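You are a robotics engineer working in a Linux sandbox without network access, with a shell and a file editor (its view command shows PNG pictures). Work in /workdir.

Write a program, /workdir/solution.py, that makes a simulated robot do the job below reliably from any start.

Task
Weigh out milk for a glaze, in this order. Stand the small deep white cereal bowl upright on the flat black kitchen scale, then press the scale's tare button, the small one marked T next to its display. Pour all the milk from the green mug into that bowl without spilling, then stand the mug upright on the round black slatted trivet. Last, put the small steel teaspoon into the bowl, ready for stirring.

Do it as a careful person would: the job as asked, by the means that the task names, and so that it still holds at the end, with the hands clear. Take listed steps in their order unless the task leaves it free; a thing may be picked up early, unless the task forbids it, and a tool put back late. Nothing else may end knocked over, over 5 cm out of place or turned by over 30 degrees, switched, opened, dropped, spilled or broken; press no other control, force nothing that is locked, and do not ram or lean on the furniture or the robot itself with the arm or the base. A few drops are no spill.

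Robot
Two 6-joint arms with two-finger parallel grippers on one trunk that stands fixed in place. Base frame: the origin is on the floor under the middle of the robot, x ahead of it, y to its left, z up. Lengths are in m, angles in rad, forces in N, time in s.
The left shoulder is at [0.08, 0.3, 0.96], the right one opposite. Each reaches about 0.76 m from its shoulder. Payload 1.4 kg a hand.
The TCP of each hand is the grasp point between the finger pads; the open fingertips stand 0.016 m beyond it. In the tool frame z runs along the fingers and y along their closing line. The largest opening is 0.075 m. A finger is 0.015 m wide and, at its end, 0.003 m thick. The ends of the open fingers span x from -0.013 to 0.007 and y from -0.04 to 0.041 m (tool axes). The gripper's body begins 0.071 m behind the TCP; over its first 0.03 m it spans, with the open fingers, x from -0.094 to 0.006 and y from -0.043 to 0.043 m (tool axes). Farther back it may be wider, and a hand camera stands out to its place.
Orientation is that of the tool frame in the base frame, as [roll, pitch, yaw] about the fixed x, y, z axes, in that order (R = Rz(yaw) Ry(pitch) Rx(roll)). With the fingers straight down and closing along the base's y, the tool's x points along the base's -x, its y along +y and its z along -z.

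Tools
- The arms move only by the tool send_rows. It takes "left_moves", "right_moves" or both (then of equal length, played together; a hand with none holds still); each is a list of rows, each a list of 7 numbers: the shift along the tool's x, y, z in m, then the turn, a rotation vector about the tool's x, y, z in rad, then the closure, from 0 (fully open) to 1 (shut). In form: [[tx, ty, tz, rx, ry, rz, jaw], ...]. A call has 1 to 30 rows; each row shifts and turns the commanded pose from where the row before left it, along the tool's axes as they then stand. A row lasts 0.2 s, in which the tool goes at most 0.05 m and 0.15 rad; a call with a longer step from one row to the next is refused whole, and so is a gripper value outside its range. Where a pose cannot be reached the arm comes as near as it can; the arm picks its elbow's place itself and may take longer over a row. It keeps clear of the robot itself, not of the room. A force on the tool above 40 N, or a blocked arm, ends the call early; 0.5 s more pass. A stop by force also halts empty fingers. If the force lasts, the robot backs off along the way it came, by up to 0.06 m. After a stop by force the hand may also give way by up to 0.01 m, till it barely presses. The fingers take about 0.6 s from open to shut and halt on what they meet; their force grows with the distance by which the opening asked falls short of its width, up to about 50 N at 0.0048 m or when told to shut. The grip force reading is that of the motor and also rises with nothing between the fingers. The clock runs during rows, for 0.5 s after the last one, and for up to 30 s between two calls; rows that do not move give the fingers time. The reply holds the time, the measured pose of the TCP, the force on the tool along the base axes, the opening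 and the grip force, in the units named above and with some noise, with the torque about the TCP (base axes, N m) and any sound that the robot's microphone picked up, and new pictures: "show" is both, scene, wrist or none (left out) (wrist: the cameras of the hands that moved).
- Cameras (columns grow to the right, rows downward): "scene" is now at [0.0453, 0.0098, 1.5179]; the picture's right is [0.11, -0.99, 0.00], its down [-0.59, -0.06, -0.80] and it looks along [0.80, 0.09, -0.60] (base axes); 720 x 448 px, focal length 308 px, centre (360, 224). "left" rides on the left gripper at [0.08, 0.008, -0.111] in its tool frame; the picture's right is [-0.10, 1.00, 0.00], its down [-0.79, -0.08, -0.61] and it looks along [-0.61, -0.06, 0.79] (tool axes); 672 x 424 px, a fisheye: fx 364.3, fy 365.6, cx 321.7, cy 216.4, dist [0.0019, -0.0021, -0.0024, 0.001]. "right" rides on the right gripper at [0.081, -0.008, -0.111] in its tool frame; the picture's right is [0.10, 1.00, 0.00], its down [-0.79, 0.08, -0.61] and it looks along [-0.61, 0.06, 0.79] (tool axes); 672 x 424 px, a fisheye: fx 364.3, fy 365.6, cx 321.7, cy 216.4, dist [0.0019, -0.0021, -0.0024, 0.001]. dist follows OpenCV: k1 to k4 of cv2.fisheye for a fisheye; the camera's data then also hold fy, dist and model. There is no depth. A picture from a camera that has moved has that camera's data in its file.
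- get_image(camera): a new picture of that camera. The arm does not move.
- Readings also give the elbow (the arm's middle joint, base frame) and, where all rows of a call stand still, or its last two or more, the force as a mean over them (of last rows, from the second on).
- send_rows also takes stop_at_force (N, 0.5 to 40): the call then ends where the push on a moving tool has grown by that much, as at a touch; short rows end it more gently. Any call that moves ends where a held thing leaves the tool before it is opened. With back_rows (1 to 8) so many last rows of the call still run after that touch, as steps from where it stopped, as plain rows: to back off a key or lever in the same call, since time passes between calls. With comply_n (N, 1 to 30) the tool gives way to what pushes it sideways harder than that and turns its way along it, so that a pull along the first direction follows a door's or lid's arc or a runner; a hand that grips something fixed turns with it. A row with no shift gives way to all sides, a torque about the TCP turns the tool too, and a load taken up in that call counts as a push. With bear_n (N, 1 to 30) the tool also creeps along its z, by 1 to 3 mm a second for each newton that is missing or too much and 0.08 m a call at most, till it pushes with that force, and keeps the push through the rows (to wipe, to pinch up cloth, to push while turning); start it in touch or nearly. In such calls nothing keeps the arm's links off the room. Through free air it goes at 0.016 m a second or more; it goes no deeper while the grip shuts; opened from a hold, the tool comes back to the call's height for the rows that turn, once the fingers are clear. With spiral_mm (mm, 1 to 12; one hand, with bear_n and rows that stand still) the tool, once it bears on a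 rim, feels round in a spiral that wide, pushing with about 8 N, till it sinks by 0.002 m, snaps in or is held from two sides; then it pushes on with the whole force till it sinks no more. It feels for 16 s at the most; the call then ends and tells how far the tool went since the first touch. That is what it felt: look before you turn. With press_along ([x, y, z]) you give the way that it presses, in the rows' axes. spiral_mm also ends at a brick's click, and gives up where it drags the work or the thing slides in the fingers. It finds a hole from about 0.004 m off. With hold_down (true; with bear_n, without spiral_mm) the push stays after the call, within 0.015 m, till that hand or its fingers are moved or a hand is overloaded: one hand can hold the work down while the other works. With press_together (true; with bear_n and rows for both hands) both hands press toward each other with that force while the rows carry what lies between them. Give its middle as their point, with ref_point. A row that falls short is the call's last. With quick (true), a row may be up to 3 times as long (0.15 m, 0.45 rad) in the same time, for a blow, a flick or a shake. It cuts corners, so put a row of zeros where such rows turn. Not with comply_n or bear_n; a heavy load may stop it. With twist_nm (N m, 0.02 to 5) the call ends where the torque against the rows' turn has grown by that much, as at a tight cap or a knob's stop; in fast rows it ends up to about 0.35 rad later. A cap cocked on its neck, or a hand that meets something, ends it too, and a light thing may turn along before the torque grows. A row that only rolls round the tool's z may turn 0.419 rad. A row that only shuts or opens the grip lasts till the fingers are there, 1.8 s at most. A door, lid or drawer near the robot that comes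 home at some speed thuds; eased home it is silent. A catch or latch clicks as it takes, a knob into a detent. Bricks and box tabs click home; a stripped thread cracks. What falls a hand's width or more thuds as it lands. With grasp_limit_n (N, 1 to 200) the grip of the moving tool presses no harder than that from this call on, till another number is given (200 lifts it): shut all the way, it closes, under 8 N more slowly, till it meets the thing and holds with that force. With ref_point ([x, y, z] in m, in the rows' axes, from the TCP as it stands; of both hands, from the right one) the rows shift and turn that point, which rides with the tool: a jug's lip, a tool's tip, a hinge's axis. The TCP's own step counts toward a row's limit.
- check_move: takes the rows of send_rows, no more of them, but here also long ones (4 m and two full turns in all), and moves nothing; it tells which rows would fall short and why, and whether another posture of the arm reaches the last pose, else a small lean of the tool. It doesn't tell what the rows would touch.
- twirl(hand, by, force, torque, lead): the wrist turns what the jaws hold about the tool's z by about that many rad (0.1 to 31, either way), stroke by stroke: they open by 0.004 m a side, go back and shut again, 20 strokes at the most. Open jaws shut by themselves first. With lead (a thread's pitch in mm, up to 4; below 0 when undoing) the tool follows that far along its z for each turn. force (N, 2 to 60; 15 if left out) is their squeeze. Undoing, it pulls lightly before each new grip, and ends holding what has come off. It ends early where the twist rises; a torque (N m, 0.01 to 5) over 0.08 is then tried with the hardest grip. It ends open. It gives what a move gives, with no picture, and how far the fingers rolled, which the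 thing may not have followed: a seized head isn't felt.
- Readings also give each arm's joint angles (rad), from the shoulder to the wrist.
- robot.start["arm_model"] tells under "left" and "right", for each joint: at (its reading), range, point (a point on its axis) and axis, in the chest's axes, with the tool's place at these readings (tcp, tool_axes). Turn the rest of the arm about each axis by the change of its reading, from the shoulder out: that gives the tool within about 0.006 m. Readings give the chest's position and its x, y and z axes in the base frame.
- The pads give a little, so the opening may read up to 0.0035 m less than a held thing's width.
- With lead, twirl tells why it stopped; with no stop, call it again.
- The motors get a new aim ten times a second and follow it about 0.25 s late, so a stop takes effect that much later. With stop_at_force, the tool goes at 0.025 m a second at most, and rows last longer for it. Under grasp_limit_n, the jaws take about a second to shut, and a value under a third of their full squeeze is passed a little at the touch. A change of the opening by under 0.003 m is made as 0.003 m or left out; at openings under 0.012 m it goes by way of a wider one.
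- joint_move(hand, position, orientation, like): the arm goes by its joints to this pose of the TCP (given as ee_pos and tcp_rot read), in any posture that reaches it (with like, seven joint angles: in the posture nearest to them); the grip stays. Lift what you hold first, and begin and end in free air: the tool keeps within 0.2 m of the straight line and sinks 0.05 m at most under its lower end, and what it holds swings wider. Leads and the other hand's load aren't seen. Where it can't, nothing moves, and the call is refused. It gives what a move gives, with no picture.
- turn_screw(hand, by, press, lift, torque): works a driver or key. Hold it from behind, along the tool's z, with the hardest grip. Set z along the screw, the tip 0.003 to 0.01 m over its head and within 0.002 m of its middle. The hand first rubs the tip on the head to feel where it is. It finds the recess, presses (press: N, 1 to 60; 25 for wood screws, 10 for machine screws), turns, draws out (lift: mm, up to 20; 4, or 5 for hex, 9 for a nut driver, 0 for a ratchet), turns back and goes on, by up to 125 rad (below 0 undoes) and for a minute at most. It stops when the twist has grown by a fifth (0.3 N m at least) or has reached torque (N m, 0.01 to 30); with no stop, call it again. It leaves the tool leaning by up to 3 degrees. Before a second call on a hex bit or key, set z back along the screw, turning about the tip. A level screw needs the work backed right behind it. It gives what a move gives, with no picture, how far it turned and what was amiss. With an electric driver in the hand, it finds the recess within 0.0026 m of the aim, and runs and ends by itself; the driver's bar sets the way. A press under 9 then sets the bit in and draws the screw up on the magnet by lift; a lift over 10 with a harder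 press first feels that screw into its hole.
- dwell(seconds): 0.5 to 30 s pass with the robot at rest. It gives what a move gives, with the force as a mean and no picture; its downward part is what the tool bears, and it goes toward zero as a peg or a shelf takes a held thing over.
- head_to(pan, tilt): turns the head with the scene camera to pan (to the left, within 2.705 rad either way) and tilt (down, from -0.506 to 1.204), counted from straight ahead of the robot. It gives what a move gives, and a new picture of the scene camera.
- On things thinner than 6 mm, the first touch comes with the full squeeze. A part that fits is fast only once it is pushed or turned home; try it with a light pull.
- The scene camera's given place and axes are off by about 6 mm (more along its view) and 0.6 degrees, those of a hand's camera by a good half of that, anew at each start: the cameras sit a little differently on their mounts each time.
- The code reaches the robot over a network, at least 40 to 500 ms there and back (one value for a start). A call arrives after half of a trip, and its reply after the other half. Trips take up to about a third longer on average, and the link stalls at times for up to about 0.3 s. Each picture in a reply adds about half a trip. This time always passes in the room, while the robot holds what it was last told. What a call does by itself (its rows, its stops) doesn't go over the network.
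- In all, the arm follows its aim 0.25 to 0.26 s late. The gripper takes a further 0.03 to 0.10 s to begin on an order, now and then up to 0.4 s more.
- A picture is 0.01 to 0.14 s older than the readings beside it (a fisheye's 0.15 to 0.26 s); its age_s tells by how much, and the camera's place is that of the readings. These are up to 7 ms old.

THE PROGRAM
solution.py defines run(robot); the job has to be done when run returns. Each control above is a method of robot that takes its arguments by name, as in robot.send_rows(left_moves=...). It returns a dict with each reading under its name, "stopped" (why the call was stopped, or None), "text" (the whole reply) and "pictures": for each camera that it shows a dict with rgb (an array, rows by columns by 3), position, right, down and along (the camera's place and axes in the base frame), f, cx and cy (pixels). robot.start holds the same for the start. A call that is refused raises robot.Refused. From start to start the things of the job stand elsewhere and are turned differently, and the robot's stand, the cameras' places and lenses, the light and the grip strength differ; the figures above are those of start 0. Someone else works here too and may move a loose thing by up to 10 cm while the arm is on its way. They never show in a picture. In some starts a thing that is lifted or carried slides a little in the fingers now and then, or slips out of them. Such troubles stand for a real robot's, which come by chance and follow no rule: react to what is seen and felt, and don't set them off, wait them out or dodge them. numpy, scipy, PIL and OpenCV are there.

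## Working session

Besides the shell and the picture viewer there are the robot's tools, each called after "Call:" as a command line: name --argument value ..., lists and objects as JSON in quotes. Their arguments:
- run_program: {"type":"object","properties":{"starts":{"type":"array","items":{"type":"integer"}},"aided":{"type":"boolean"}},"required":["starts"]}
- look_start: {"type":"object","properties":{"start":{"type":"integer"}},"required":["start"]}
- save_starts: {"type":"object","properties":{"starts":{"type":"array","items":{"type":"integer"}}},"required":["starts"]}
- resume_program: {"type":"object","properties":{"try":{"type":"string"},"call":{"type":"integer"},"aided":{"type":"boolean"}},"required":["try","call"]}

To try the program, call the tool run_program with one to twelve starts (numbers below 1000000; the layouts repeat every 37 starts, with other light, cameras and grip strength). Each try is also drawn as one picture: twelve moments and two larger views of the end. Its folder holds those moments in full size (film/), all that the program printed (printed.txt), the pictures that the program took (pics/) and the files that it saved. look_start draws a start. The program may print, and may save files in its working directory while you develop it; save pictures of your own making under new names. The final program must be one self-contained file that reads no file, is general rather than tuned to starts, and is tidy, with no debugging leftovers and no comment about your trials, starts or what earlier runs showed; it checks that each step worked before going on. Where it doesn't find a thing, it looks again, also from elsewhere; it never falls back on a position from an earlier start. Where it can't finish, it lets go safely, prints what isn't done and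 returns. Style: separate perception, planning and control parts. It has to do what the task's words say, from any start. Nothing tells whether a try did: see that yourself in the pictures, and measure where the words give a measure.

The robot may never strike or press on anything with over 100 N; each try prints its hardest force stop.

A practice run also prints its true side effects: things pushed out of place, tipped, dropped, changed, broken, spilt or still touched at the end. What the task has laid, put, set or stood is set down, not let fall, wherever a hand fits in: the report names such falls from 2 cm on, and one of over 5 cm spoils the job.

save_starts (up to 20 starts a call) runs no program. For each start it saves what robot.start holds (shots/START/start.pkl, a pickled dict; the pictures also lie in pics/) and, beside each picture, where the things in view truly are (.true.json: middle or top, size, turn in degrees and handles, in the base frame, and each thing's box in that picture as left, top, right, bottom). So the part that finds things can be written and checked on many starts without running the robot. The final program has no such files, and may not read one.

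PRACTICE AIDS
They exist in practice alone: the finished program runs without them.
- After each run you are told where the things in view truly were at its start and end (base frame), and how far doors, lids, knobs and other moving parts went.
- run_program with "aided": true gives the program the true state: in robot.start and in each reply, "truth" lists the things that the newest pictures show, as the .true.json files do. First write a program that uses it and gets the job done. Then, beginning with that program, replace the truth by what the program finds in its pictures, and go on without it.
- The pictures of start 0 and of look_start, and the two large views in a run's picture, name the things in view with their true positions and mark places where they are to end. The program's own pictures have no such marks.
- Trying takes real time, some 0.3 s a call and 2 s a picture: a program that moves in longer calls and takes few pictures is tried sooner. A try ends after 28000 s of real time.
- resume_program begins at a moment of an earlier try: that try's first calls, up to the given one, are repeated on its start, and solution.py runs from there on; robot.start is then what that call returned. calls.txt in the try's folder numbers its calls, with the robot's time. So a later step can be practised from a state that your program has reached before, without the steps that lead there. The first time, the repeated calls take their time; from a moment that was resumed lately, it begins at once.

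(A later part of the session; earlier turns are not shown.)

View /tmp/m.png

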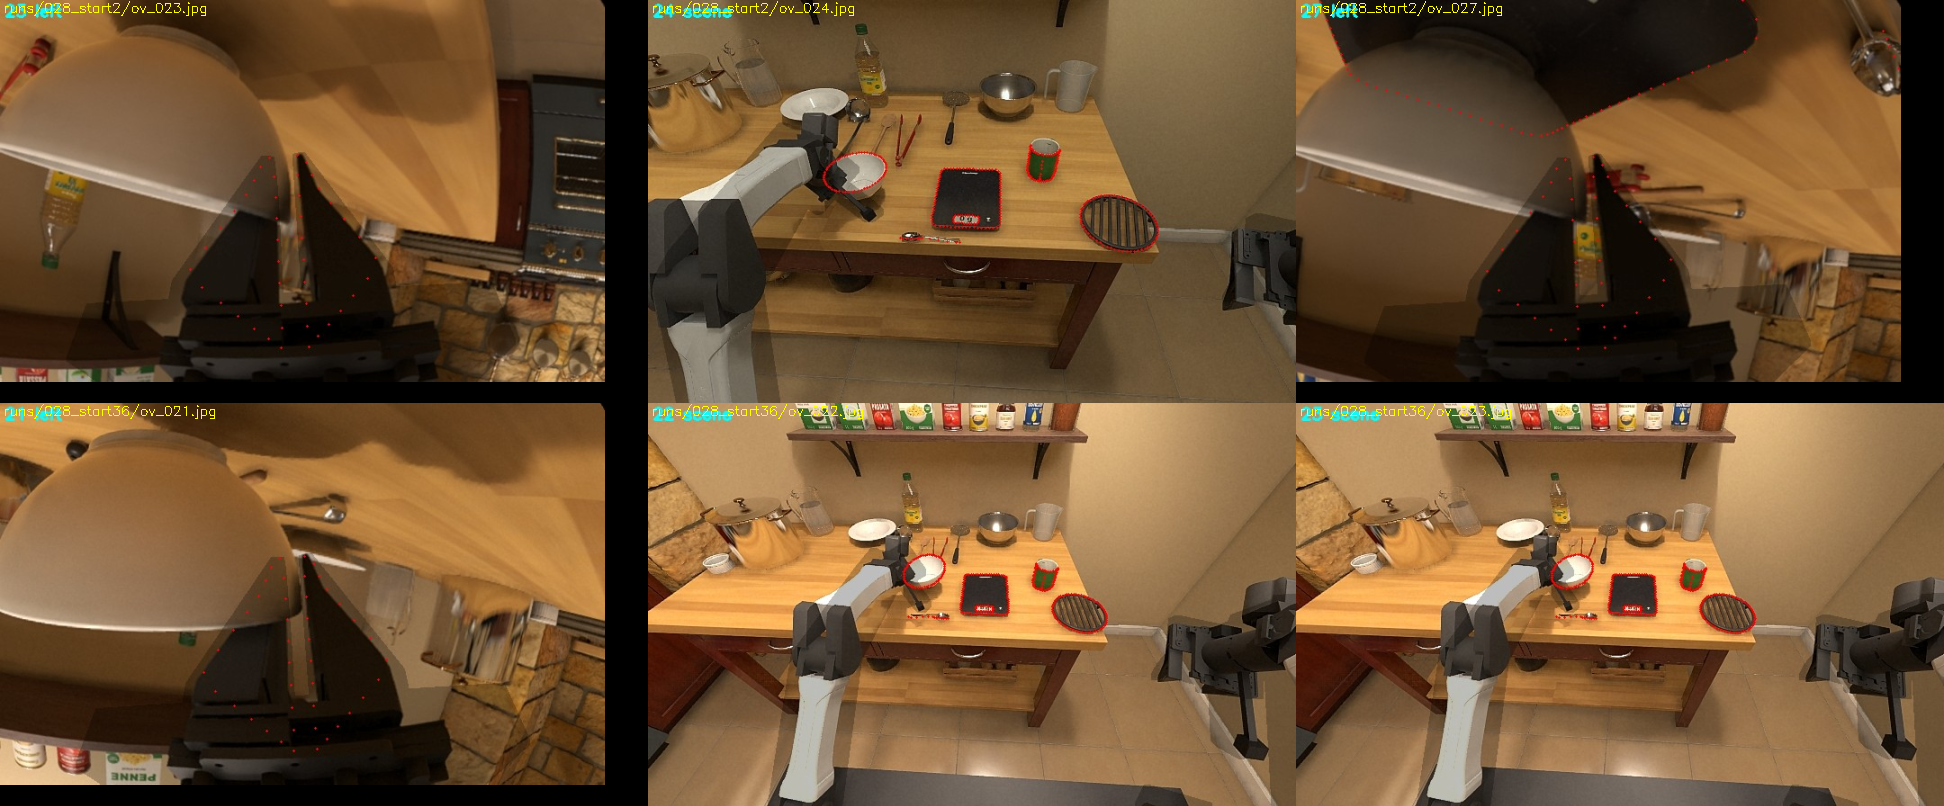

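```bash
cd /workdir && wc -l src/*.py && cat src/a_base.py
```

```text
  264 src/a_base.py
  498 src/b_see.py
  100 src/c_find.py
  401 src/d_plan.py
  174 src/e_ctl.py
  411 src/f_job.py
 1848 total
"""Weigh out milk for a glaze.

The left arm stands the bowl on the scale and presses tare. The right arm turns the mug until it can
take it by the handle, pours the milk and stands the mug on the trivet. The left arm then lays the
teaspoon into the bowl. Each step is checked, and begun afresh after a setback.

Parts: geometry, perception, planning, control, and the job that strings them together.
"""

from itertools import product

import cv2
import numpy as np
from scipy.spatial.transform import Rotation

rad = np.radians
UP = np.array([0.0, 0.0, 1.0])
SIDES = ("left", "right")
OUTLINED = ("scale", "trivet", "bowl", "mug")

# Sizes of the things (m). A thing's frame lies in the middle of its foot.
TABLE_Z = 0.88
BOWL_R, BOWL_H = 0.075, 0.068
BOWL_WALL = np.array([[0.030, 0.0], [0.053, 0.018], [0.063, 0.032], [0.070, 0.050], [0.075, 0.068]])
SCALE_W, SCALE_D, SCALE_H = 0.169, 0.2195, 0.018
DISPLAY_AT, DISPLAY_W, DISPLAY_D = np.array([0.0, -0.0856, SCALE_H]), 0.0604, 0.025
BUTTON = np.array([0.055, -0.0858, 0.021])
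MUG_R, MUG_H = 0.039, 0.095
MUG_HANDLE = np.array([[0.043, 0, 0.077], [0.052, 0, 0.083], [0.061, 0, 0.080], [0.068, 0, 0.071],
                       [0.072, 0, 0.058], [0.070, 0, 0.045], [0.064, 0, 0.034], [0.055, 0, 0.024],
                       [0.045, 0, 0.019]])
TRIVET_R, TRIVET_H = 0.090, 0.018
FOOT_R = {"bowl": 0.030, "mug": 0.036, "spoon": 0.0}
# Along the spoon, from the end of its handle to its tip: place, half width and height.
SPOON = 0.001 * np.array([[-70, 2, 2], [-62, 5, 2], [-40, 4.7, 3.5], [-20, 3.5, 7.5], [0, 2.5, 11], [18, 1.8, 13],
                          [24, 3, 12], [30, 10, 11], [38, 13.5, 10], [47, 14.5, 10], [56, 13, 10], [64, 9, 10],
                          [70, 2, 10]])

# The hand, in tool axes.
FULL_OPENING = 0.075
FINGER_EDGE = 0.001 * np.array([[3, 24.5, -50], [3, 21, -40], [3, 12.6, -20], [3, 8.6, -10], [3, 6.2, 0],
                                [3, 3.7, 14], [3, 2.5, 17.5], [2, 0, 17.5], [-13, 0, 12], [-23, 0, 0],
                                [-35, 0, -20], [-46, 0, -36], [-50, 0, -50]])


class Setback(Exception):
    """Something did not go as planned, and the step has to be begun afresh."""


# ======================================================================================
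# Geometry
# ======================================================================================

def norm(v):
    return float(np.linalg.norm(v))


def unit(v):
    return np.asarray(v, float) / norm(v)


def wrap(angle):
    return (angle + np.pi) % (2 * np.pi) - np.pi


def turn(vector):
    return Rotation.from_rotvec(vector).as_matrix()


def turn_of(matrix):
    return Rotation.from_matrix(matrix).as_rotvec()


def heading(angle):
    return np.array([np.cos(angle), np.sin(angle), 0.0])


def azimuth(v):
    return float(np.arctan2(v[1], v[0]))


def arc(radius, z, start, end, count, closed=False):
    a = np.linspace(start, end, count, endpoint=not closed)
    return np.column_stack([radius * np.cos(a), radius * np.sin(a), np.full(count, z)])


def circle(radius, z, count):
    return arc(radius, z, 0, 2 * np.pi, count, closed=True)


def spread(points, count, closed=True):
    """Evenly spaced points along a polyline."""
    points = np.vstack([points, points[:1]]) if closed else np.asarray(points)
    s = np.r_[0, np.cumsum(np.linalg.norm(np.diff(points, axis=0), axis=1))]
    t = (np.arange(count) + 0.5) / count * s[-1]
    return np.column_stack([np.interp(t, s, column) for column in points.T])


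def rounded_rectangle(width, depth, corner, z):
    signs = [(1, 1), (-1, 1), (-1, -1), (1, -1)]
    return np.vstack([arc(corner, z, k * np.pi / 2, (k + 1) * np.pi / 2, 7)
                      + [sx * (width / 2 - corner), sy * (depth / 2 - corner), 0]
                      for k, (sx, sy) in enumerate(signs)])


class Pose:
    """A rigid transform. Twists are six numbers in base axes: a turn, then a shift."""

    def __init__(self, p, R=None):
        self.p = np.array(p, float)
        self.R = np.eye(3) if R is None else np.array(R, float)

    def __matmul__(self, other):
        if isinstance(other, Pose):
            return Pose(self.p + self.R @ other.p, self.R @ other.R)
        return np.asarray(other) @ self.R.T + self.p

    def inverse(self):
        return Pose(-self.R.T @ self.p, self.R.T)

    def shifted(self, shift):
        return Pose(self.p + shift, self.R)

    def turned(self, vector, about):
        Q = turn(vector)
        return Pose(about + Q @ (self.p - about), Q @ self.R)

    def twisted(self, twist):
        return Pose(self.p + twist[3:], turn(twist[:3]) @ self.R)

    def twist_to(self, other):
        return np.r_[turn_of(other.R @ self.R.T), other.p - self.p]

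    def toward(self, other, share):
        return self.twisted(share * self.twist_to(other))

    @property
    def yaw(self):
        return azimuth(self.R[:, 0])

    @property
    def tilt(self):
        return float(np.arccos(np.clip(self.R[2, 2], -1, 1)))


def upright(p, yaw=0.0):
    return Pose(p, turn(UP * yaw))


def tool_at(p, bearing, pitch, roll=0.0, point=(0, 0, 0)):
    """The tool pose with `point` (tool axes) at p and the fingers along `bearing`, `pitch`
    below level. With no roll they close sideways and the camera hangs below them."""
    z = np.cos(pitch) * heading(bearing) - np.sin(pitch) * UP
    y = heading(bearing + np.pi / 2)
    R = np.column_stack([np.cross(y, z), y, z]) @ turn([0, 0, roll])
    return Pose(p - R @ np.asarray(point, float), R)


def distance_to(name, pose, points):
    """How far points lie outside a thing, taken as a simple solid."""
    if name == "handle":
        return np.linalg.norm(points[..., None, :] - pose @ MUG_HANDLE, axis=-1).min(-1) - 0.007
    x, y, z = np.moveaxis(pose.inverse() @ points, -1, 0)
    if name == "scale":
        aside, top = np.maximum(np.abs(x) - SCALE_W / 2, np.abs(y) - SCALE_D / 2), SCALE_H
    elif name == "bowl":
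        aside, top = np.hypot(x, y) - np.interp(z, BOWL_WALL[:, 1], BOWL_WALL[:, 0]), BOWL_H
    elif name == "trivet":
        aside, top = np.hypot(x, y) - TRIVET_R, TRIVET_H
    elif name == "mug":
        aside, top = np.hypot(x, y) - MUG_R, MUG_H
    else:
        aside, top = np.hypot(np.maximum(np.abs(x) - 0.056, 0), y) - SPOON[:, 1].max(), SPOON[:, 2].max()
    beyond = np.maximum(z - top, -z)
    return np.where((aside > 0) & (beyond > 0), np.hypot(aside, beyond), np.maximum(aside, beyond))


class Kinematics:
    """Closed-form model of one arm, with its measures taken from the robot's own arm model."""

    MOVING = [0, 1, 3, 4, 5, 6]

    def __init__(self, start, side):
        model = start["arm_model"][side]
        at, points, self.limits = (np.array(model[key])[self.MOVING] for key in ("at", "point", "range"))
        self.sign = 1 if side == "left" else -1
        self.base = np.array(start["chest position"]) + [points[0, 0], points[0, 1], points[1, 2]]
        upper, fore = points[2] - points[1], points[3] - points[2]
        self.offset = norm((points[1] - points[0])[:2])
        self.upper, self.fore = norm(upper), norm(fore)
        self.straight = at[2] - np.arccos(unit(upper) @ unit(fore))
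        in_tool = (points - model["tcp"]) @ np.array(model["tool_axes"]).T
        self.wrist = np.array([in_tool[5, 0], 0.0, in_tool[4, 2]])
        self.link = in_tool[4, 2] - in_tool[3, 2]

    def chain(self, q):
        """Shoulder, elbow, wrist joint and wrist centre, then the tool's pose."""
        out = heading(-self.sign * q[0])
        pitch = q[1] + q[2] + q[3]

        def leaning(angle):
            return np.sin(angle) * out + np.cos(angle) * UP

        joints = self.base + np.cumsum([self.offset * out, self.upper * leaning(q[1]),
                                        self.fore * leaning(q[1] + q[2] - self.straight),
                                        self.link * leaning(pitch)], axis=0)
        swing, roll = self.sign * (q[4] - np.pi / 2), -self.sign * q[5]
        z = np.cos(swing) * leaning(pitch) + np.sin(swing) * np.array([-out[1], out[0], 0.0])
        x = leaning(pitch + np.pi / 2)
        y = np.cross(z, x)
        c, s = np.cos(roll), np.sin(roll)
        R = np.column_stack([c * x + s * y, c * y - s * x, z])
        return joints, Pose(joints[3] - R @ self.wrist, R)

    def pose(self, q):
        return self.chain(q)[1]

    def solve(self, pose):
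        """The joint angles, and how much farther the arm could stretch (below 0: out of reach)."""
        centre = pose @ self.wrist - self.base
        bearing = azimuth(centre)
        out, side = heading(bearing), heading(bearing + np.pi / 2)
        z = pose.R[:, 2]
        pitch = wrap(np.arctan2(z @ out, z[2]) - np.pi / 2) + np.pi / 2
        swing = np.arcsin(np.clip(z @ side, -1, 1))
        r = centre @ out - self.offset - self.link * np.sin(pitch)
        h = centre[2] - self.link * np.cos(pitch)
        span = np.hypot(r, h)
        bend = np.arccos(np.clip((span ** 2 - self.upper ** 2 - self.fore ** 2)
                                 / (2 * self.upper * self.fore), -1, 1))
        lift = np.arctan2(r, h) - np.arctan2(self.fore * np.sin(bend), self.upper + self.fore * np.cos(bend))
        x = np.cos(pitch) * out - np.sin(pitch) * UP
        roll = np.arctan2(z @ np.cross(x, pose.R[:, 0]), pose.R[:, 0] @ x)
        q = np.array([-self.sign * bearing, lift, bend + self.straight, pitch - lift - bend - self.straight,
                      np.pi / 2 + self.sign * swing, -self.sign * roll])
        return q, self.upper + self.fore - span

    def room(self, q):
        """The least angle that is left to a joint's end."""
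        return min(np.min(q - self.limits[:, 0]), np.min(self.limits[:, 1] - q))

    def jacobian(self, q):
        joints, tool = self.chain(q)
        out = heading(-self.sign * q[0])
        side = np.array([-out[1], out[0], 0.0])
        pitch = q[1] + q[2] + q[3]
        axes = np.array([-self.sign * UP, side, side, side,
                         self.sign * (np.sin(pitch) * UP - np.cos(pitch) * out), -self.sign * tool.R[:, 2]])
        origins = np.vstack([self.base, joints, joints[3]])
        return np.vstack([axes.T, np.cross(axes, tool.p - origins).T])

    def bearing(self, p):
        return azimuth(p - self.base)

    def distance(self, p):
        return norm((p - self.base)[:2])


def read_pose(reply, side):
    return Pose(reply[side + "_ee_pos"], Rotation.from_euler("xyz", reply[side + "_tcp_rot"]).as_matrix())


def read_joints(reply, side):
    return np.array(reply[side + "_joint angles"])[Kinematics.MOVING]
```

```bash
cd /workdir && cat src/b_see.py
```

```text
# ======================================================================================
# Perception
# ======================================================================================

class Camera:
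    """A pinhole or fisheye camera; the pose's axes are right, down and along."""

    def __init__(self, data, pose=None):
        self.data = data
        if pose is None:
            u, _, vt = np.linalg.svd(np.column_stack([data["right"], data["down"], data["along"]]))
            pose = Pose(data["position"], u @ vt)
        self.pose = pose
        self.focal = np.array([data["f"], data.get("fy", data["f"])])
        self.fisheye = data.get("model") == "fisheye"
        self.centre = np.array([data["cx"], data["cy"]]) - (0.0 if self.fisheye else 0.5)

    def at(self, pose):
        return Camera(self.data, pose)

    def project(self, points):
        v = (points - self.pose.p) @ self.pose.R
        if not self.fisheye:
            return v[..., :2] / np.maximum(v[..., 2:], 0.02) * self.focal + self.centre
        r = np.maximum(np.hypot(v[..., 0], v[..., 1]), 1e-9)
        angle = np.arctan2(r, v[..., 2])
        bent = angle * np.polyval([*self.data["dist"][::-1], 1.0], np.minimum(angle, 1.3) ** 2)
        return v[..., :2] * (bent / r)[..., None] * self.focal + self.centre

    def pixels_per_metre(self, points):
        return self.focal[0] / np.linalg.norm(points - self.pose.p, axis=-1)


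def sample(image, pixels, border=cv2.BORDER_REPLICATE):
    grid = np.ascontiguousarray(pixels, np.float32).reshape(-1, pixels.shape[-2], 2)
    values = cv2.remap(image, grid, None, cv2.INTER_LINEAR, borderMode=border)
    return values.reshape(pixels.shape[:-1] + image.shape[2:])


class Picture:
    """A picture, with maps in which each kind of thing stands out from the wooden top."""

    def __init__(self, data, source):
        self.source = source
        self.camera = self.nominal = Camera(data)
        self.rgb = cv2.GaussianBlur(data["rgb"].astype(np.float32), (0, 0), 0.8)
        red, green, blue = cv2.split(np.log(self.rgb + 12))
        self.maps = {"grey": blue - 1.15 * red, "dark": -0.6 * red, "white": 1.5 * blue - red,
                     "green": 2 * green - 2.3 * red, "bright": 0.6 * green, "steel": blue - 1.65 * red,
                     "glaze": np.minimum(green - red + 0.1, green - blue - 0.2)}
        self.free = np.ones(red.shape, np.float32)

    def hide(self, hulls):
        """Leave out of account what lies within these point sets (in pixels)."""
        covered = np.zeros(self.free.shape, np.uint8)
        for pixels in hulls:
            cv2.fillConvexPoly(covered, cv2.convexHull(np.clip(pixels, -3000, 3000).astype(np.int32)), 1)
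        self.free = 1.0 - cv2.dilate(covered, np.ones((7, 7), np.uint8)).astype(np.float32)

    def sees(self, pixels):
        return sample(self.free, pixels, cv2.BORDER_CONSTANT) > 0.99

    def values(self, kind, points):
        """A map's values at points in the base frame, and whether they are in view."""
        pixels = self.camera.project(points)
        return sample(self.maps[kind], pixels), self.sees(pixels)

    def contrast(self, kind, pixels, normals, gap):
        """How much more of this kind the inside of each outline point shows than the outside."""
        inner, outer = pixels - gap * normals, pixels + gap * normals
        step = sample(self.maps[kind], inner) - sample(self.maps[kind], outer)
        return np.clip(step, -0.6, 0.6) * (self.sees(inner) & self.sees(outer))

    def edges(self, kind, pixels, normals, reach):
        """Along each normal, the distance to the best edge within `reach` pixels, and whether there is one."""
        offsets = np.arange(-reach - 4, reach + 4.01, 0.5)
        line = pixels[:, None] + normals[:, None] * offsets[:, None]
        values, seen = sample(self.maps[kind], line), self.sees(line)
        steps = (values[:, 4:-12] - values[:, 12:-4]) * (seen[:, 4:-12] & seen[:, 12:-4])
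        offsets = offsets[8:-8]
        best = np.argmax(steps * (1 - 0.3 * (offsets / reach) ** 2), axis=1)
        rows = np.arange(len(pixels))
        colours = sample(self.rgb, line)[rows[:, None], best[:, None] + np.arange(2, 15)]
        span = colours[:, 0] - colours[:, -1]
        mix = np.einsum("nkc,nc->nk", colours - colours[:, -1:], span) / (np.sum(span ** 2, 1)[:, None] + 1e-6)
        return offsets[best] + 0.5 * (np.clip(mix, 0, 1).sum(1) - 6.5), steps[rows, best] > 0.15


class Outline:
    """A closed curve on a thing, the kind of map that is high inside it, and how far the visible
    edge lies outside it (for the middle line of a round bar)."""

    def __init__(self, points, kind, swell=0.0, used=None):
        self.points, self.kind, self.swell = points, kind, swell
        self.used = np.ones(len(points), bool) if used is None else used

    def seen(self, camera, points):
        """Pixels and outward normals, given the curve's points in the base frame."""
        pixels = camera.project(points)
        along = np.roll(pixels, -1, axis=-2) - np.roll(pixels, 1, axis=-2)
        normals = along[..., ::-1] * [1, -1] / (np.linalg.norm(along, axis=-1, keepdims=True) + 1e-9)
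        outward = np.sum(normals * (pixels - pixels.mean(-2, keepdims=True)), axis=(-1, -2), keepdims=True)
        normals = normals * np.sign(outward)
        return pixels + normals * self.swell * camera.pixels_per_metre(points)[..., None], normals


def outlines(name, eye):
    """The outlines of a thing in its own frame, as they show from `eye` (in that frame).
    Level outlines are left out where they are seen too nearly edge on."""
    if name == "mug":
        facing = azimuth(eye)
        half = np.arccos(MUG_R / max(norm(eye[:2]), 1.05 * MUG_R))
        foot = arc(MUG_R - 0.003, 0.002, facing - half, facing + half, 21)
        wall = arc(MUG_R, 0.008, facing - half, facing + half, 2)
        rim = arc(MUG_R + 0.0003, MUG_H, facing + half, facing - half, 21)
        return [Outline(spread(np.vstack([foot, wall[1:], rim, wall[:1]]), 72), "green")]
    if name == "bowl":
        rim = Outline(circle(BOWL_R - 0.002, BOWL_H - 0.0005, 64), "white", 0.002)
        return [rim] if eye[2] - BOWL_H > 0.14 * norm(eye[:2]) else []
    if eye[2] - SCALE_H < 0.25 * norm(eye[:2]):
        return []
    if name == "trivet":
        return [Outline(circle(TRIVET_R - 0.004, TRIVET_H - 0.0035, 64), "grey", 0.004)]
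    plate = rounded_rectangle(SCALE_W - 0.002, SCALE_D - 0.002, 0.019, SCALE_H - 0.001)
    display = rounded_rectangle(DISPLAY_W, DISPLAY_D, 0.0005, 0.0) + DISPLAY_AT
    return [Outline(spread(plate, 80), "grey", 0.001), Outline(spread(display, 28), "bright")]


def finger_outlines(opening):
    """The fingers as their own camera sees them, in tool axes."""
    loop = spread(FINGER_EDGE, 44) + [0, opening / 2, 0]
    return [Outline(loop * [1, sign, 1], "dark", used=loop[:, 2] > -0.042) for sign in (1, -1)]


def placed(points, places, yaws):
    """Copies of a set of points, one for each upright pose."""
    c, s = np.cos(yaws)[:, None], np.sin(yaws)[:, None]
    x, y, z = points.T
    return places[:, None] + np.stack([c * x - s * y, s * x + c * y, z + 0 * c], axis=-1)


def table_grid(region, step):
    """Points on the table within a region (x from, x to, y from, y to), as rows and columns."""
    xs, ys = np.arange(region[0], region[1], step), np.arange(region[2], region[3], step)
    return np.stack(np.meshgrid(xs, ys, [TABLE_Z], indexing="ij"), axis=-1)[:, :, 0]


def region_round(p, reach):
    return p[0] - reach, p[0] + reach, p[1] - reach, p[1] + reach


class Belief:
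    """A Kalman filter over where the things are and how far the cameras and hands lie from where
    they are read. Every picture corrects all of it, by the edges of the things in view."""

    RESTING = np.array([1e-4, 1e-4, 1e-4, 0.02, 0.02, 2e-4])
    HELD = np.array([0.1, 0.1, 0.1, 0.005, 0.005, 0.005])
    DRIFT = np.array([0.004] * 3 + [0.0013] * 3)
    SUPPORTED = 0.5

    def __init__(self, link):
        self.link = link
        self.kinematics = {side: Kinematics(link.reply, side) for side in SIDES}
        spreads = {"scene": [0.011] * 3 + [0.007] * 3}
        for side in SIDES:
            spreads[side] = [0.022] * 6 + [0.04] * 3 + [0.015] * 3 + [0.003] * 3
            spreads[side + " drift"] = self.DRIFT
            spreads[side + " camera"] = [0.007] * 3 + [0.004] * 3
        spreads.update({name: self.RESTING for name in (*OUTLINED, "spoon")})
        ends = np.cumsum([len(s) for s in spreads.values()])
        self.block = {name: slice(end - len(s), end) for (name, s), end in zip(spreads.items(), ends)}
        self.mean = np.zeros(ends[-1])
        self.cov = np.diag(np.concatenate(list(spreads.values())) ** 2)
        self.anchor, self.carrier, self.last_joints = {}, {}, {}

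    # ---- the hands

    def drift_kept(self, side, q):
        """The share of the hand's unexplained error at the last picture that still holds at q."""
        last = self.last_joints.get(side)
        return 0.0 if last is None else np.exp(-norm(q - last) ** 2 / 0.6)

    def hand_errors(self, side, q, R):
        """The matrix that takes the state to the twist from a hand's reading to its true pose:
        offsets of the joints, their flex, offsets of the tool, and a drift."""
        J = self.kinematics[side].jacobian(q)
        matrix = np.zeros((6, len(self.mean)))
        matrix[:, self.block[side]] = np.hstack([J, -J[:, 1:4] * J[5, 1:4], np.kron(np.eye(2), R)])
        matrix[:, self.block[side + " drift"]] = np.eye(6) * self.drift_kept(side, q)
        return matrix

    def present_errors(self, side):
        return self.hand_errors(side, read_joints(self.link.reply, side), read_pose(self.link.reply, side).R)

    def hand(self, side):
        return read_pose(self.link.reply, side).twisted(self.present_errors(side) @ self.mean)

    def camera(self, picture):
        """The true camera of a picture, and how its twist depends on the state: by way of
        its mount, and by way of the hand that carries it."""
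        side, pose = picture.source, picture.nominal.pose
        by_mount, by_hand = np.zeros((2, 6, len(self.mean)))
        by_mount[:, self.block["scene" if side == "scene" else side + " camera"]] = np.kron(np.eye(2), pose.R)
        pose = pose.twisted(by_mount @ self.mean)
        if side != "scene":
            read = read_pose(self.link.reply, side)
            pose = self.hand(side) @ read.inverse() @ pose
            by_hand = self.present_errors(side)
            by_hand[3:] += np.cross(by_hand[:3].T, pose.p - read.p).T
        return picture.nominal.at(pose), by_mount, by_hand

    # ---- the things

    def knows(self, name):
        return name in self.anchor

    def resting(self):
        return [name for name in self.anchor if name not in self.carrier]

    def carried(self, side):
        return next((name for name, carrier in self.carrier.items() if carrier == side), None)

    def in_hand(self, name):
        """A held thing's pose in tool axes."""
        return Pose(np.zeros(3)).twisted(self.mean[self.block[name]]) @ self.anchor[name]

    def slide(self, name):
        """How far the middle of a held thing has moved in the fingers since they shut on it."""
        middle = 0.04 * UP
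        return norm(self.in_hand(name) @ middle - self.anchor[name] @ middle)

    def thing(self, name):
        if name in self.carrier:
            return self.hand(self.carrier[name]) @ self.in_hand(name)
        return self.anchor[name].twisted(self.mean[self.block[name]])

    def thing_errors(self, name):
        """How a thing's twist depends on the state, and the point about which it turns."""
        if name not in self.carrier:
            return np.eye(len(self.mean))[self.block[name]], self.thing(name).p
        hand, matrix = self.hand(self.carrier[name]), self.present_errors(self.carrier[name])
        matrix[:, self.block[name]] = np.kron(np.eye(2), hand.R)
        return matrix, hand.p

    def put(self, name, pose, carrier=None):
        """Start a thing's estimate afresh, at rest or in a hand."""
        block, spreads = self.block[name], self.RESTING + [0, 0, 0.2 * (name == "scale"), 0, 0, 0]
        self.forget(name)
        if carrier:
            self.carrier[name], pose, spreads = carrier, self.hand(carrier).inverse() @ pose, self.HELD
        self.anchor[name] = pose
        self.mean[block] = self.cov[block, :] = self.cov[:, block] = 0
        self.cov[block, block] = np.diag(spreads ** 2)

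    def forget(self, name):
        self.anchor.pop(name, None)
        self.carrier.pop(name, None)

    def turn_to(self, name, yaw):
        self.anchor[name] = upright(self.anchor[name].p, yaw)

    def loosen(self, name):
        """Allow for a held thing having slid in the fingers."""
        self.cov[self.block[name], self.block[name]] += np.diag(self.HELD ** 2)

    def height_under(self, p):
        """The height of what a thing at p would stand on."""
        for name, height in (("scale", SCALE_H), ("trivet", TRIVET_H)):
            if self.knows(name) and distance_to(name, self.thing(name), np.r_[p[:2], TABLE_Z + height / 2]) < 0:
                return TABLE_Z + height
        return TABLE_Z

    def gaps(self, points, ignore=()):
        """How far points lie from the table and from the things on it."""
        gaps = np.ones(points.shape[:-1]) if "table" in ignore else points[..., 2] - TABLE_Z
        for name in self.resting():
            for part in {name, "handle" if name == "mug" else name} - set(ignore):
                gaps = np.minimum(gaps, distance_to(part, self.thing(name), points))
        return gaps

    def unhidden(self, points, eye, names, behind=0.0):
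        """Whether the line of sight to each point, drawn on behind it, misses these things."""
        toward = (eye - points) / np.linalg.norm(eye - points, axis=-1, keepdims=True)
        rays = points[..., None, :] + np.arange(-behind, 0.2, 0.006)[:, None] * toward[..., None, :]
        clear = np.ones(points.shape[:-1], bool)
        for name in filter(self.knows, names):
            clear &= distance_to(name, self.thing(name), rays).min(-1) > 0.003
        return clear

    # ---- taking in a picture

    def take(self, source):
        """The newest picture of a camera, with the robot's own parts masked."""
        picture = Picture(self.link.reply["pictures"][source], source)
        for side in SIDES:
            q, block = read_joints(self.link.reply, side), self.block[side + " drift"]
            kept = self.drift_kept(side, q)
            self.mean[block] *= kept
            self.cov[block, :] *= kept
            self.cov[:, block] *= kept
            self.cov[block, block] += np.diag((1.02 - kept ** 2) * self.DRIFT ** 2)
            self.last_joints[side] = q
        self.mask_robot(picture)
        return picture

    def mask_robot(self, picture):
        picture.camera = camera = self.camera(picture)[0]
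        ball = np.vstack([np.eye(3), -np.eye(3)])
        finger = np.vstack([spread(FINGER_EDGE, 40), [[0.004, 0.027, -0.054], [0.004, 0.026, -0.07]]])
        body = np.array(list(product((-0.094, 0.006), (-0.06, 0.06), (-0.066, -0.085))))
        parts = []
        for side in SIDES if picture.source == "scene" else [picture.source]:
            hand, shift = self.hand(side), [0, self.link.reply[side + "_opening"] / 2, 0]
            parts += [hand @ ((finger + shift) * [1, sign, 1]) for sign in (1, -1)] + [hand @ body]
            if picture.source == "scene":
                joints = self.kinematics[side].chain(read_joints(self.link.reply, side))[0]
                joints = np.vstack([joints, hand @ [[-0.044, 0, -0.1], [0.085, 0, -0.115]]])
                parts += [np.vstack([a + r * ball, b + r * ball])
                          for a, b, r in zip(joints, joints[1:], (0.06, 0.06, 0.055, 0.045, 0.022))]
        picture.hide([camera.project(part) for part in parts])

    def curves(self, picture, name):
        """A thing's outlines, or the fingers', each with its points in the base frame."""
        if name == "fingers":
            hand = self.hand(picture.source)
            return [(o, hand @ o.points) for o in finger_outlines(self.link.reply[picture.source + "_opening"])]
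        pose = self.thing(name)
        return [(o, pose @ o.points) for o in outlines(name, pose.inverse() @ picture.camera.pose.p)]

    def measure(self, picture, name, reach):
        """Edge misfits (in standard deviations) with their gradients, and the number of points in view."""
        camera, by_mount, by_hand = self.camera(picture)
        picture.camera = camera
        misfits, gradients, in_view = [np.zeros(0)], [np.zeros((0, len(self.mean)))], 0
        for outline, points in self.curves(picture, name):
            pixels, normals = outline.seen(camera, points)
            offsets, found = picture.edges(outline.kind, pixels, normals, reach)
            visible = outline.used & picture.sees(pixels - 3 * normals) & picture.sees(pixels + 3 * normals)
            visible &= self.unhidden(points, camera.pose.p, {"bowl", "mug"} - {name})
            in_view += visible.sum()
            keep = found & visible
            if not keep.any():
                continue
            points, normals = points[keep], normals[keep]
            moves = camera.project(points + 1e-5 * np.eye(3)[:, None]) - camera.project(points)
            g = np.einsum("knc,nc->nk", moves, normals) / 1e-5
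            rows = -np.hstack([np.cross(points - camera.pose.p, g), g])
            if name == "fingers":
                rows, model_error = rows @ by_mount, 0.0002
            else:
                by_thing, pivot = self.thing_errors(name)
                rows = rows @ (by_mount + by_hand) + np.hstack([np.cross(points - pivot, g), g]) @ by_thing
                model_error = 0.0006
            deviation = np.hypot(0.5, model_error * camera.pixels_per_metre(points))
            misfits.append(offsets[keep] / deviation)
            gradients.append(rows / deviation[:, None])
        return np.concatenate(misfits), np.vstack(gradients), in_view

    def support(self, picture, name):
        """The share of a thing's visible outline that lies on edges, or None if too little is in view."""
        misfits, _, in_view = self.measure(picture, name, 3)
        return np.sum(np.abs(misfits) < 2) / in_view if in_view >= 20 else None

    def align(self, picture, names, by, block):
        """Turn the camera, by way of one block of the state, until the outlines lie near their edges."""
        camera, variances = picture.camera, np.diag(by @ self.cov @ by.T)
        steps = np.arange(0, min(2.5 * np.sqrt(variances[:3].sum() / 3 + variances[3:].sum() / 0.06), 0.14), 0.01)
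        steps = np.r_[-steps[:0:-1], steps]
        turns = np.array(sorted(product(steps, steps, [0.0]), key=norm)) @ camera.pose.R.T
        scores = np.zeros(len(turns))
        for name in names:
            for outline, points in self.curves(picture, name):
                pixels, normals = outline.seen(camera, points)
                moved = camera.project(points - np.cross(turns[:, None], points - camera.pose.p))
                scores += picture.contrast(outline.kind, pixels + moved - camera.project(points), normals, 4) @ outline.used
        self.mean[block] += np.linalg.lstsq(by[:, block], np.r_[turns[np.argmax(scores)], 0, 0, 0], rcond=None)[0]

    def fit(self, picture, names, reaches=(10, 6, 3, 3), align=None):
        """One filter update from the edges of these things. Those that do not lie where they were
        believed to are left out; returns the support of each."""
        prior, information = self.mean.copy(), np.linalg.inv(self.cov)
        supports, names = {}, list(names)
        while names:
            if align:
                self.align(picture, names, *align)
            for reach in reaches:
                parts = [self.measure(picture, name, reach) for name in names]
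                misfit, H = np.concatenate([p[0] for p in parts]), np.vstack([p[1] for p in parts])
                step = np.zeros(len(prior))
                for width in (reach, reach / 2, reach / 3):
                    weight = 0.2 / (1 + ((misfit - H @ step) / width) ** 2)
                    normal = information + H.T @ (H * weight[:, None])
                    step = np.linalg.solve(normal, H.T @ (weight * misfit) - information @ (self.mean - prior))
                self.mean += step
            supports.update({name: self.support(picture, name) for name in names})
            worst = min(names, key=lambda name: -1 if supports[name] is None else supports[name])
            if (supports[worst] or 0) >= self.SUPPORTED:
                self.cov = np.linalg.inv(normal)
                self.cov = (self.cov + self.cov.T) / 2
                break
            names = [name for name in names if name != worst and supports[name] is not None]
            self.mean = prior.copy()
            picture.camera = self.camera(picture)[0]
        picture.camera = self.camera(picture)[0]
        return supports

    def fit_fingers(self, picture):
        """Learn how a hand's camera sits on its mount from the fingers in its picture."""
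        picture.hide([])
        self.fit(picture, ["fingers"], align=(self.camera(picture)[1], self.block[picture.source + " camera"]))
        self.mask_robot(picture)

    def likeliest_slide(self, picture, name):
        """The twist in the plane of the finger pads by which a held thing's outlines show best."""
        hand, camera = self.hand(self.carrier[name]), picture.camera
        shifts = np.arange(-0.021, 0.022, 0.007)
        slides = [np.array([0, pivot, 0, x, 0, z]) for pivot, x, z in product(rad(range(-48, 49, 8)), shifts, shifts)]

        def score(slide):
            pose = hand @ Pose(np.zeros(3)).twisted(self.mean[self.block[name]] + slide) @ self.anchor[name]
            return sum(picture.contrast(outline.kind, *outline.seen(camera, pose @ outline.points), gap).mean()
                       for outline, gap in product(outlines(name, pose.inverse() @ camera.pose.p), (8, 18)))

        return max(slides, key=score)

    def track(self, picture, name):
        """Fit a held thing where it was held, and if it shows badly there, also where it may have slid to."""
        mean, cov, outcomes = self.mean.copy(), self.cov.copy(), []
        for slid in (False, True):
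            self.mean, self.cov = mean.copy(), cov.copy()
            if slid:
                self.mean[self.block[name]] += self.likeliest_slide(picture, name)
            support = self.fit(picture, [name], (30, 18, 10, 6, 3, 3))[name]
            if not slid or (support or 0) > max(outcomes[0][0], self.SUPPORTED) + 0.1:
                outcomes.append((support, self.mean, self.cov))
            if support is None or support > 0.85:
                break
        support, self.mean, self.cov = outcomes[-1]
        picture.camera = self.camera(picture)[0]
        return support

    def update(self, picture):
        """Take in all things that a picture shows; returns the support of each."""
        held = [name for name in OUTLINED if name in self.carrier]
        resting = [name for name in OUTLINED if name in self.resting()]
        if picture.source == "scene":
            return self.fit(picture, held + resting)
        supports = {name: self.track(picture, name) for name in held if self.carrier[name] == picture.source}
        by_hand = self.camera(picture)[2], self.block[picture.source + " drift"]
        return {**supports, **self.fit(picture, resting, (14, 10, 6, 3, 3), align=by_hand)}

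    # ---- finding a thing anew

    def search(self, picture, name, region):
        """The poses on the table, within a region, at which a thing's outlines show best."""
        camera, step = picture.camera, 0.012 if name == "scale" else 0.008
        places = table_grid(region, step).reshape(-1, 3)
        eyes = camera.pose.p - places
        gap = max(2.0, 0.7 * step * camera.pixels_per_metre(places.mean(0)))
        if name == "scale":
            yaws = np.outer(np.arange(0, 2 * np.pi, rad(10)), np.ones(len(places)))
        else:
            yaws = np.arctan2(eyes[:, 1], eyes[:, 0])[None]
        scores = np.zeros(yaws.shape)
        for outline in outlines(name, np.array([norm(eyes.mean(0)[:2]), 0, eyes[0, 2]])):
            kind = "dark" if name == "trivet" else outline.kind
            for score, yaw in zip(scores, yaws):
                points = placed(outline.points[::2], places, yaw)
                score += picture.contrast(kind, *outline.seen(camera, points), gap).sum(1)
        best, poses = scores.max(0), []
        for _ in range(3):
            k = np.argmax(best)
            poses.append(upright(places[k], yaws[np.argmax(scores[:, k]), k]))
            best = np.where(np.linalg.norm(places - places[k], axis=1) < 0.04, -np.inf, best)
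        return poses

    def locate(self, picture, name, region):
        """Find a thing anew within a region. Nothing changes if it does not show there."""
        if name == "spoon":
            pose = find_spoon(self, picture, region)
            if pose:
                self.put(name, pose)
            return pose is not None
        before = self.mean.copy(), self.cov.copy(), dict(self.anchor)
        for pose in self.search(picture, name, region):
            if name != "scale" and self.knows(name):
                pose = upright(pose.p, self.thing(name).yaw)
            sight = picture.camera.pose.p - pose.p
            raised = pose.shifted(sight / sight[2] * SCALE_H)
            stacked = name in ("bowl", "mug") and self.height_under(raised.p) > TABLE_Z
            self.put(name, raised if stacked else pose)
            if (self.fit(picture, [name])[name] or 0) >= self.SUPPORTED + 0.1:
                return True
            self.mean, self.cov, self.anchor = before[0].copy(), before[1].copy(), dict(before[2])
            picture.camera = self.camera(picture)[0]
        return False
```

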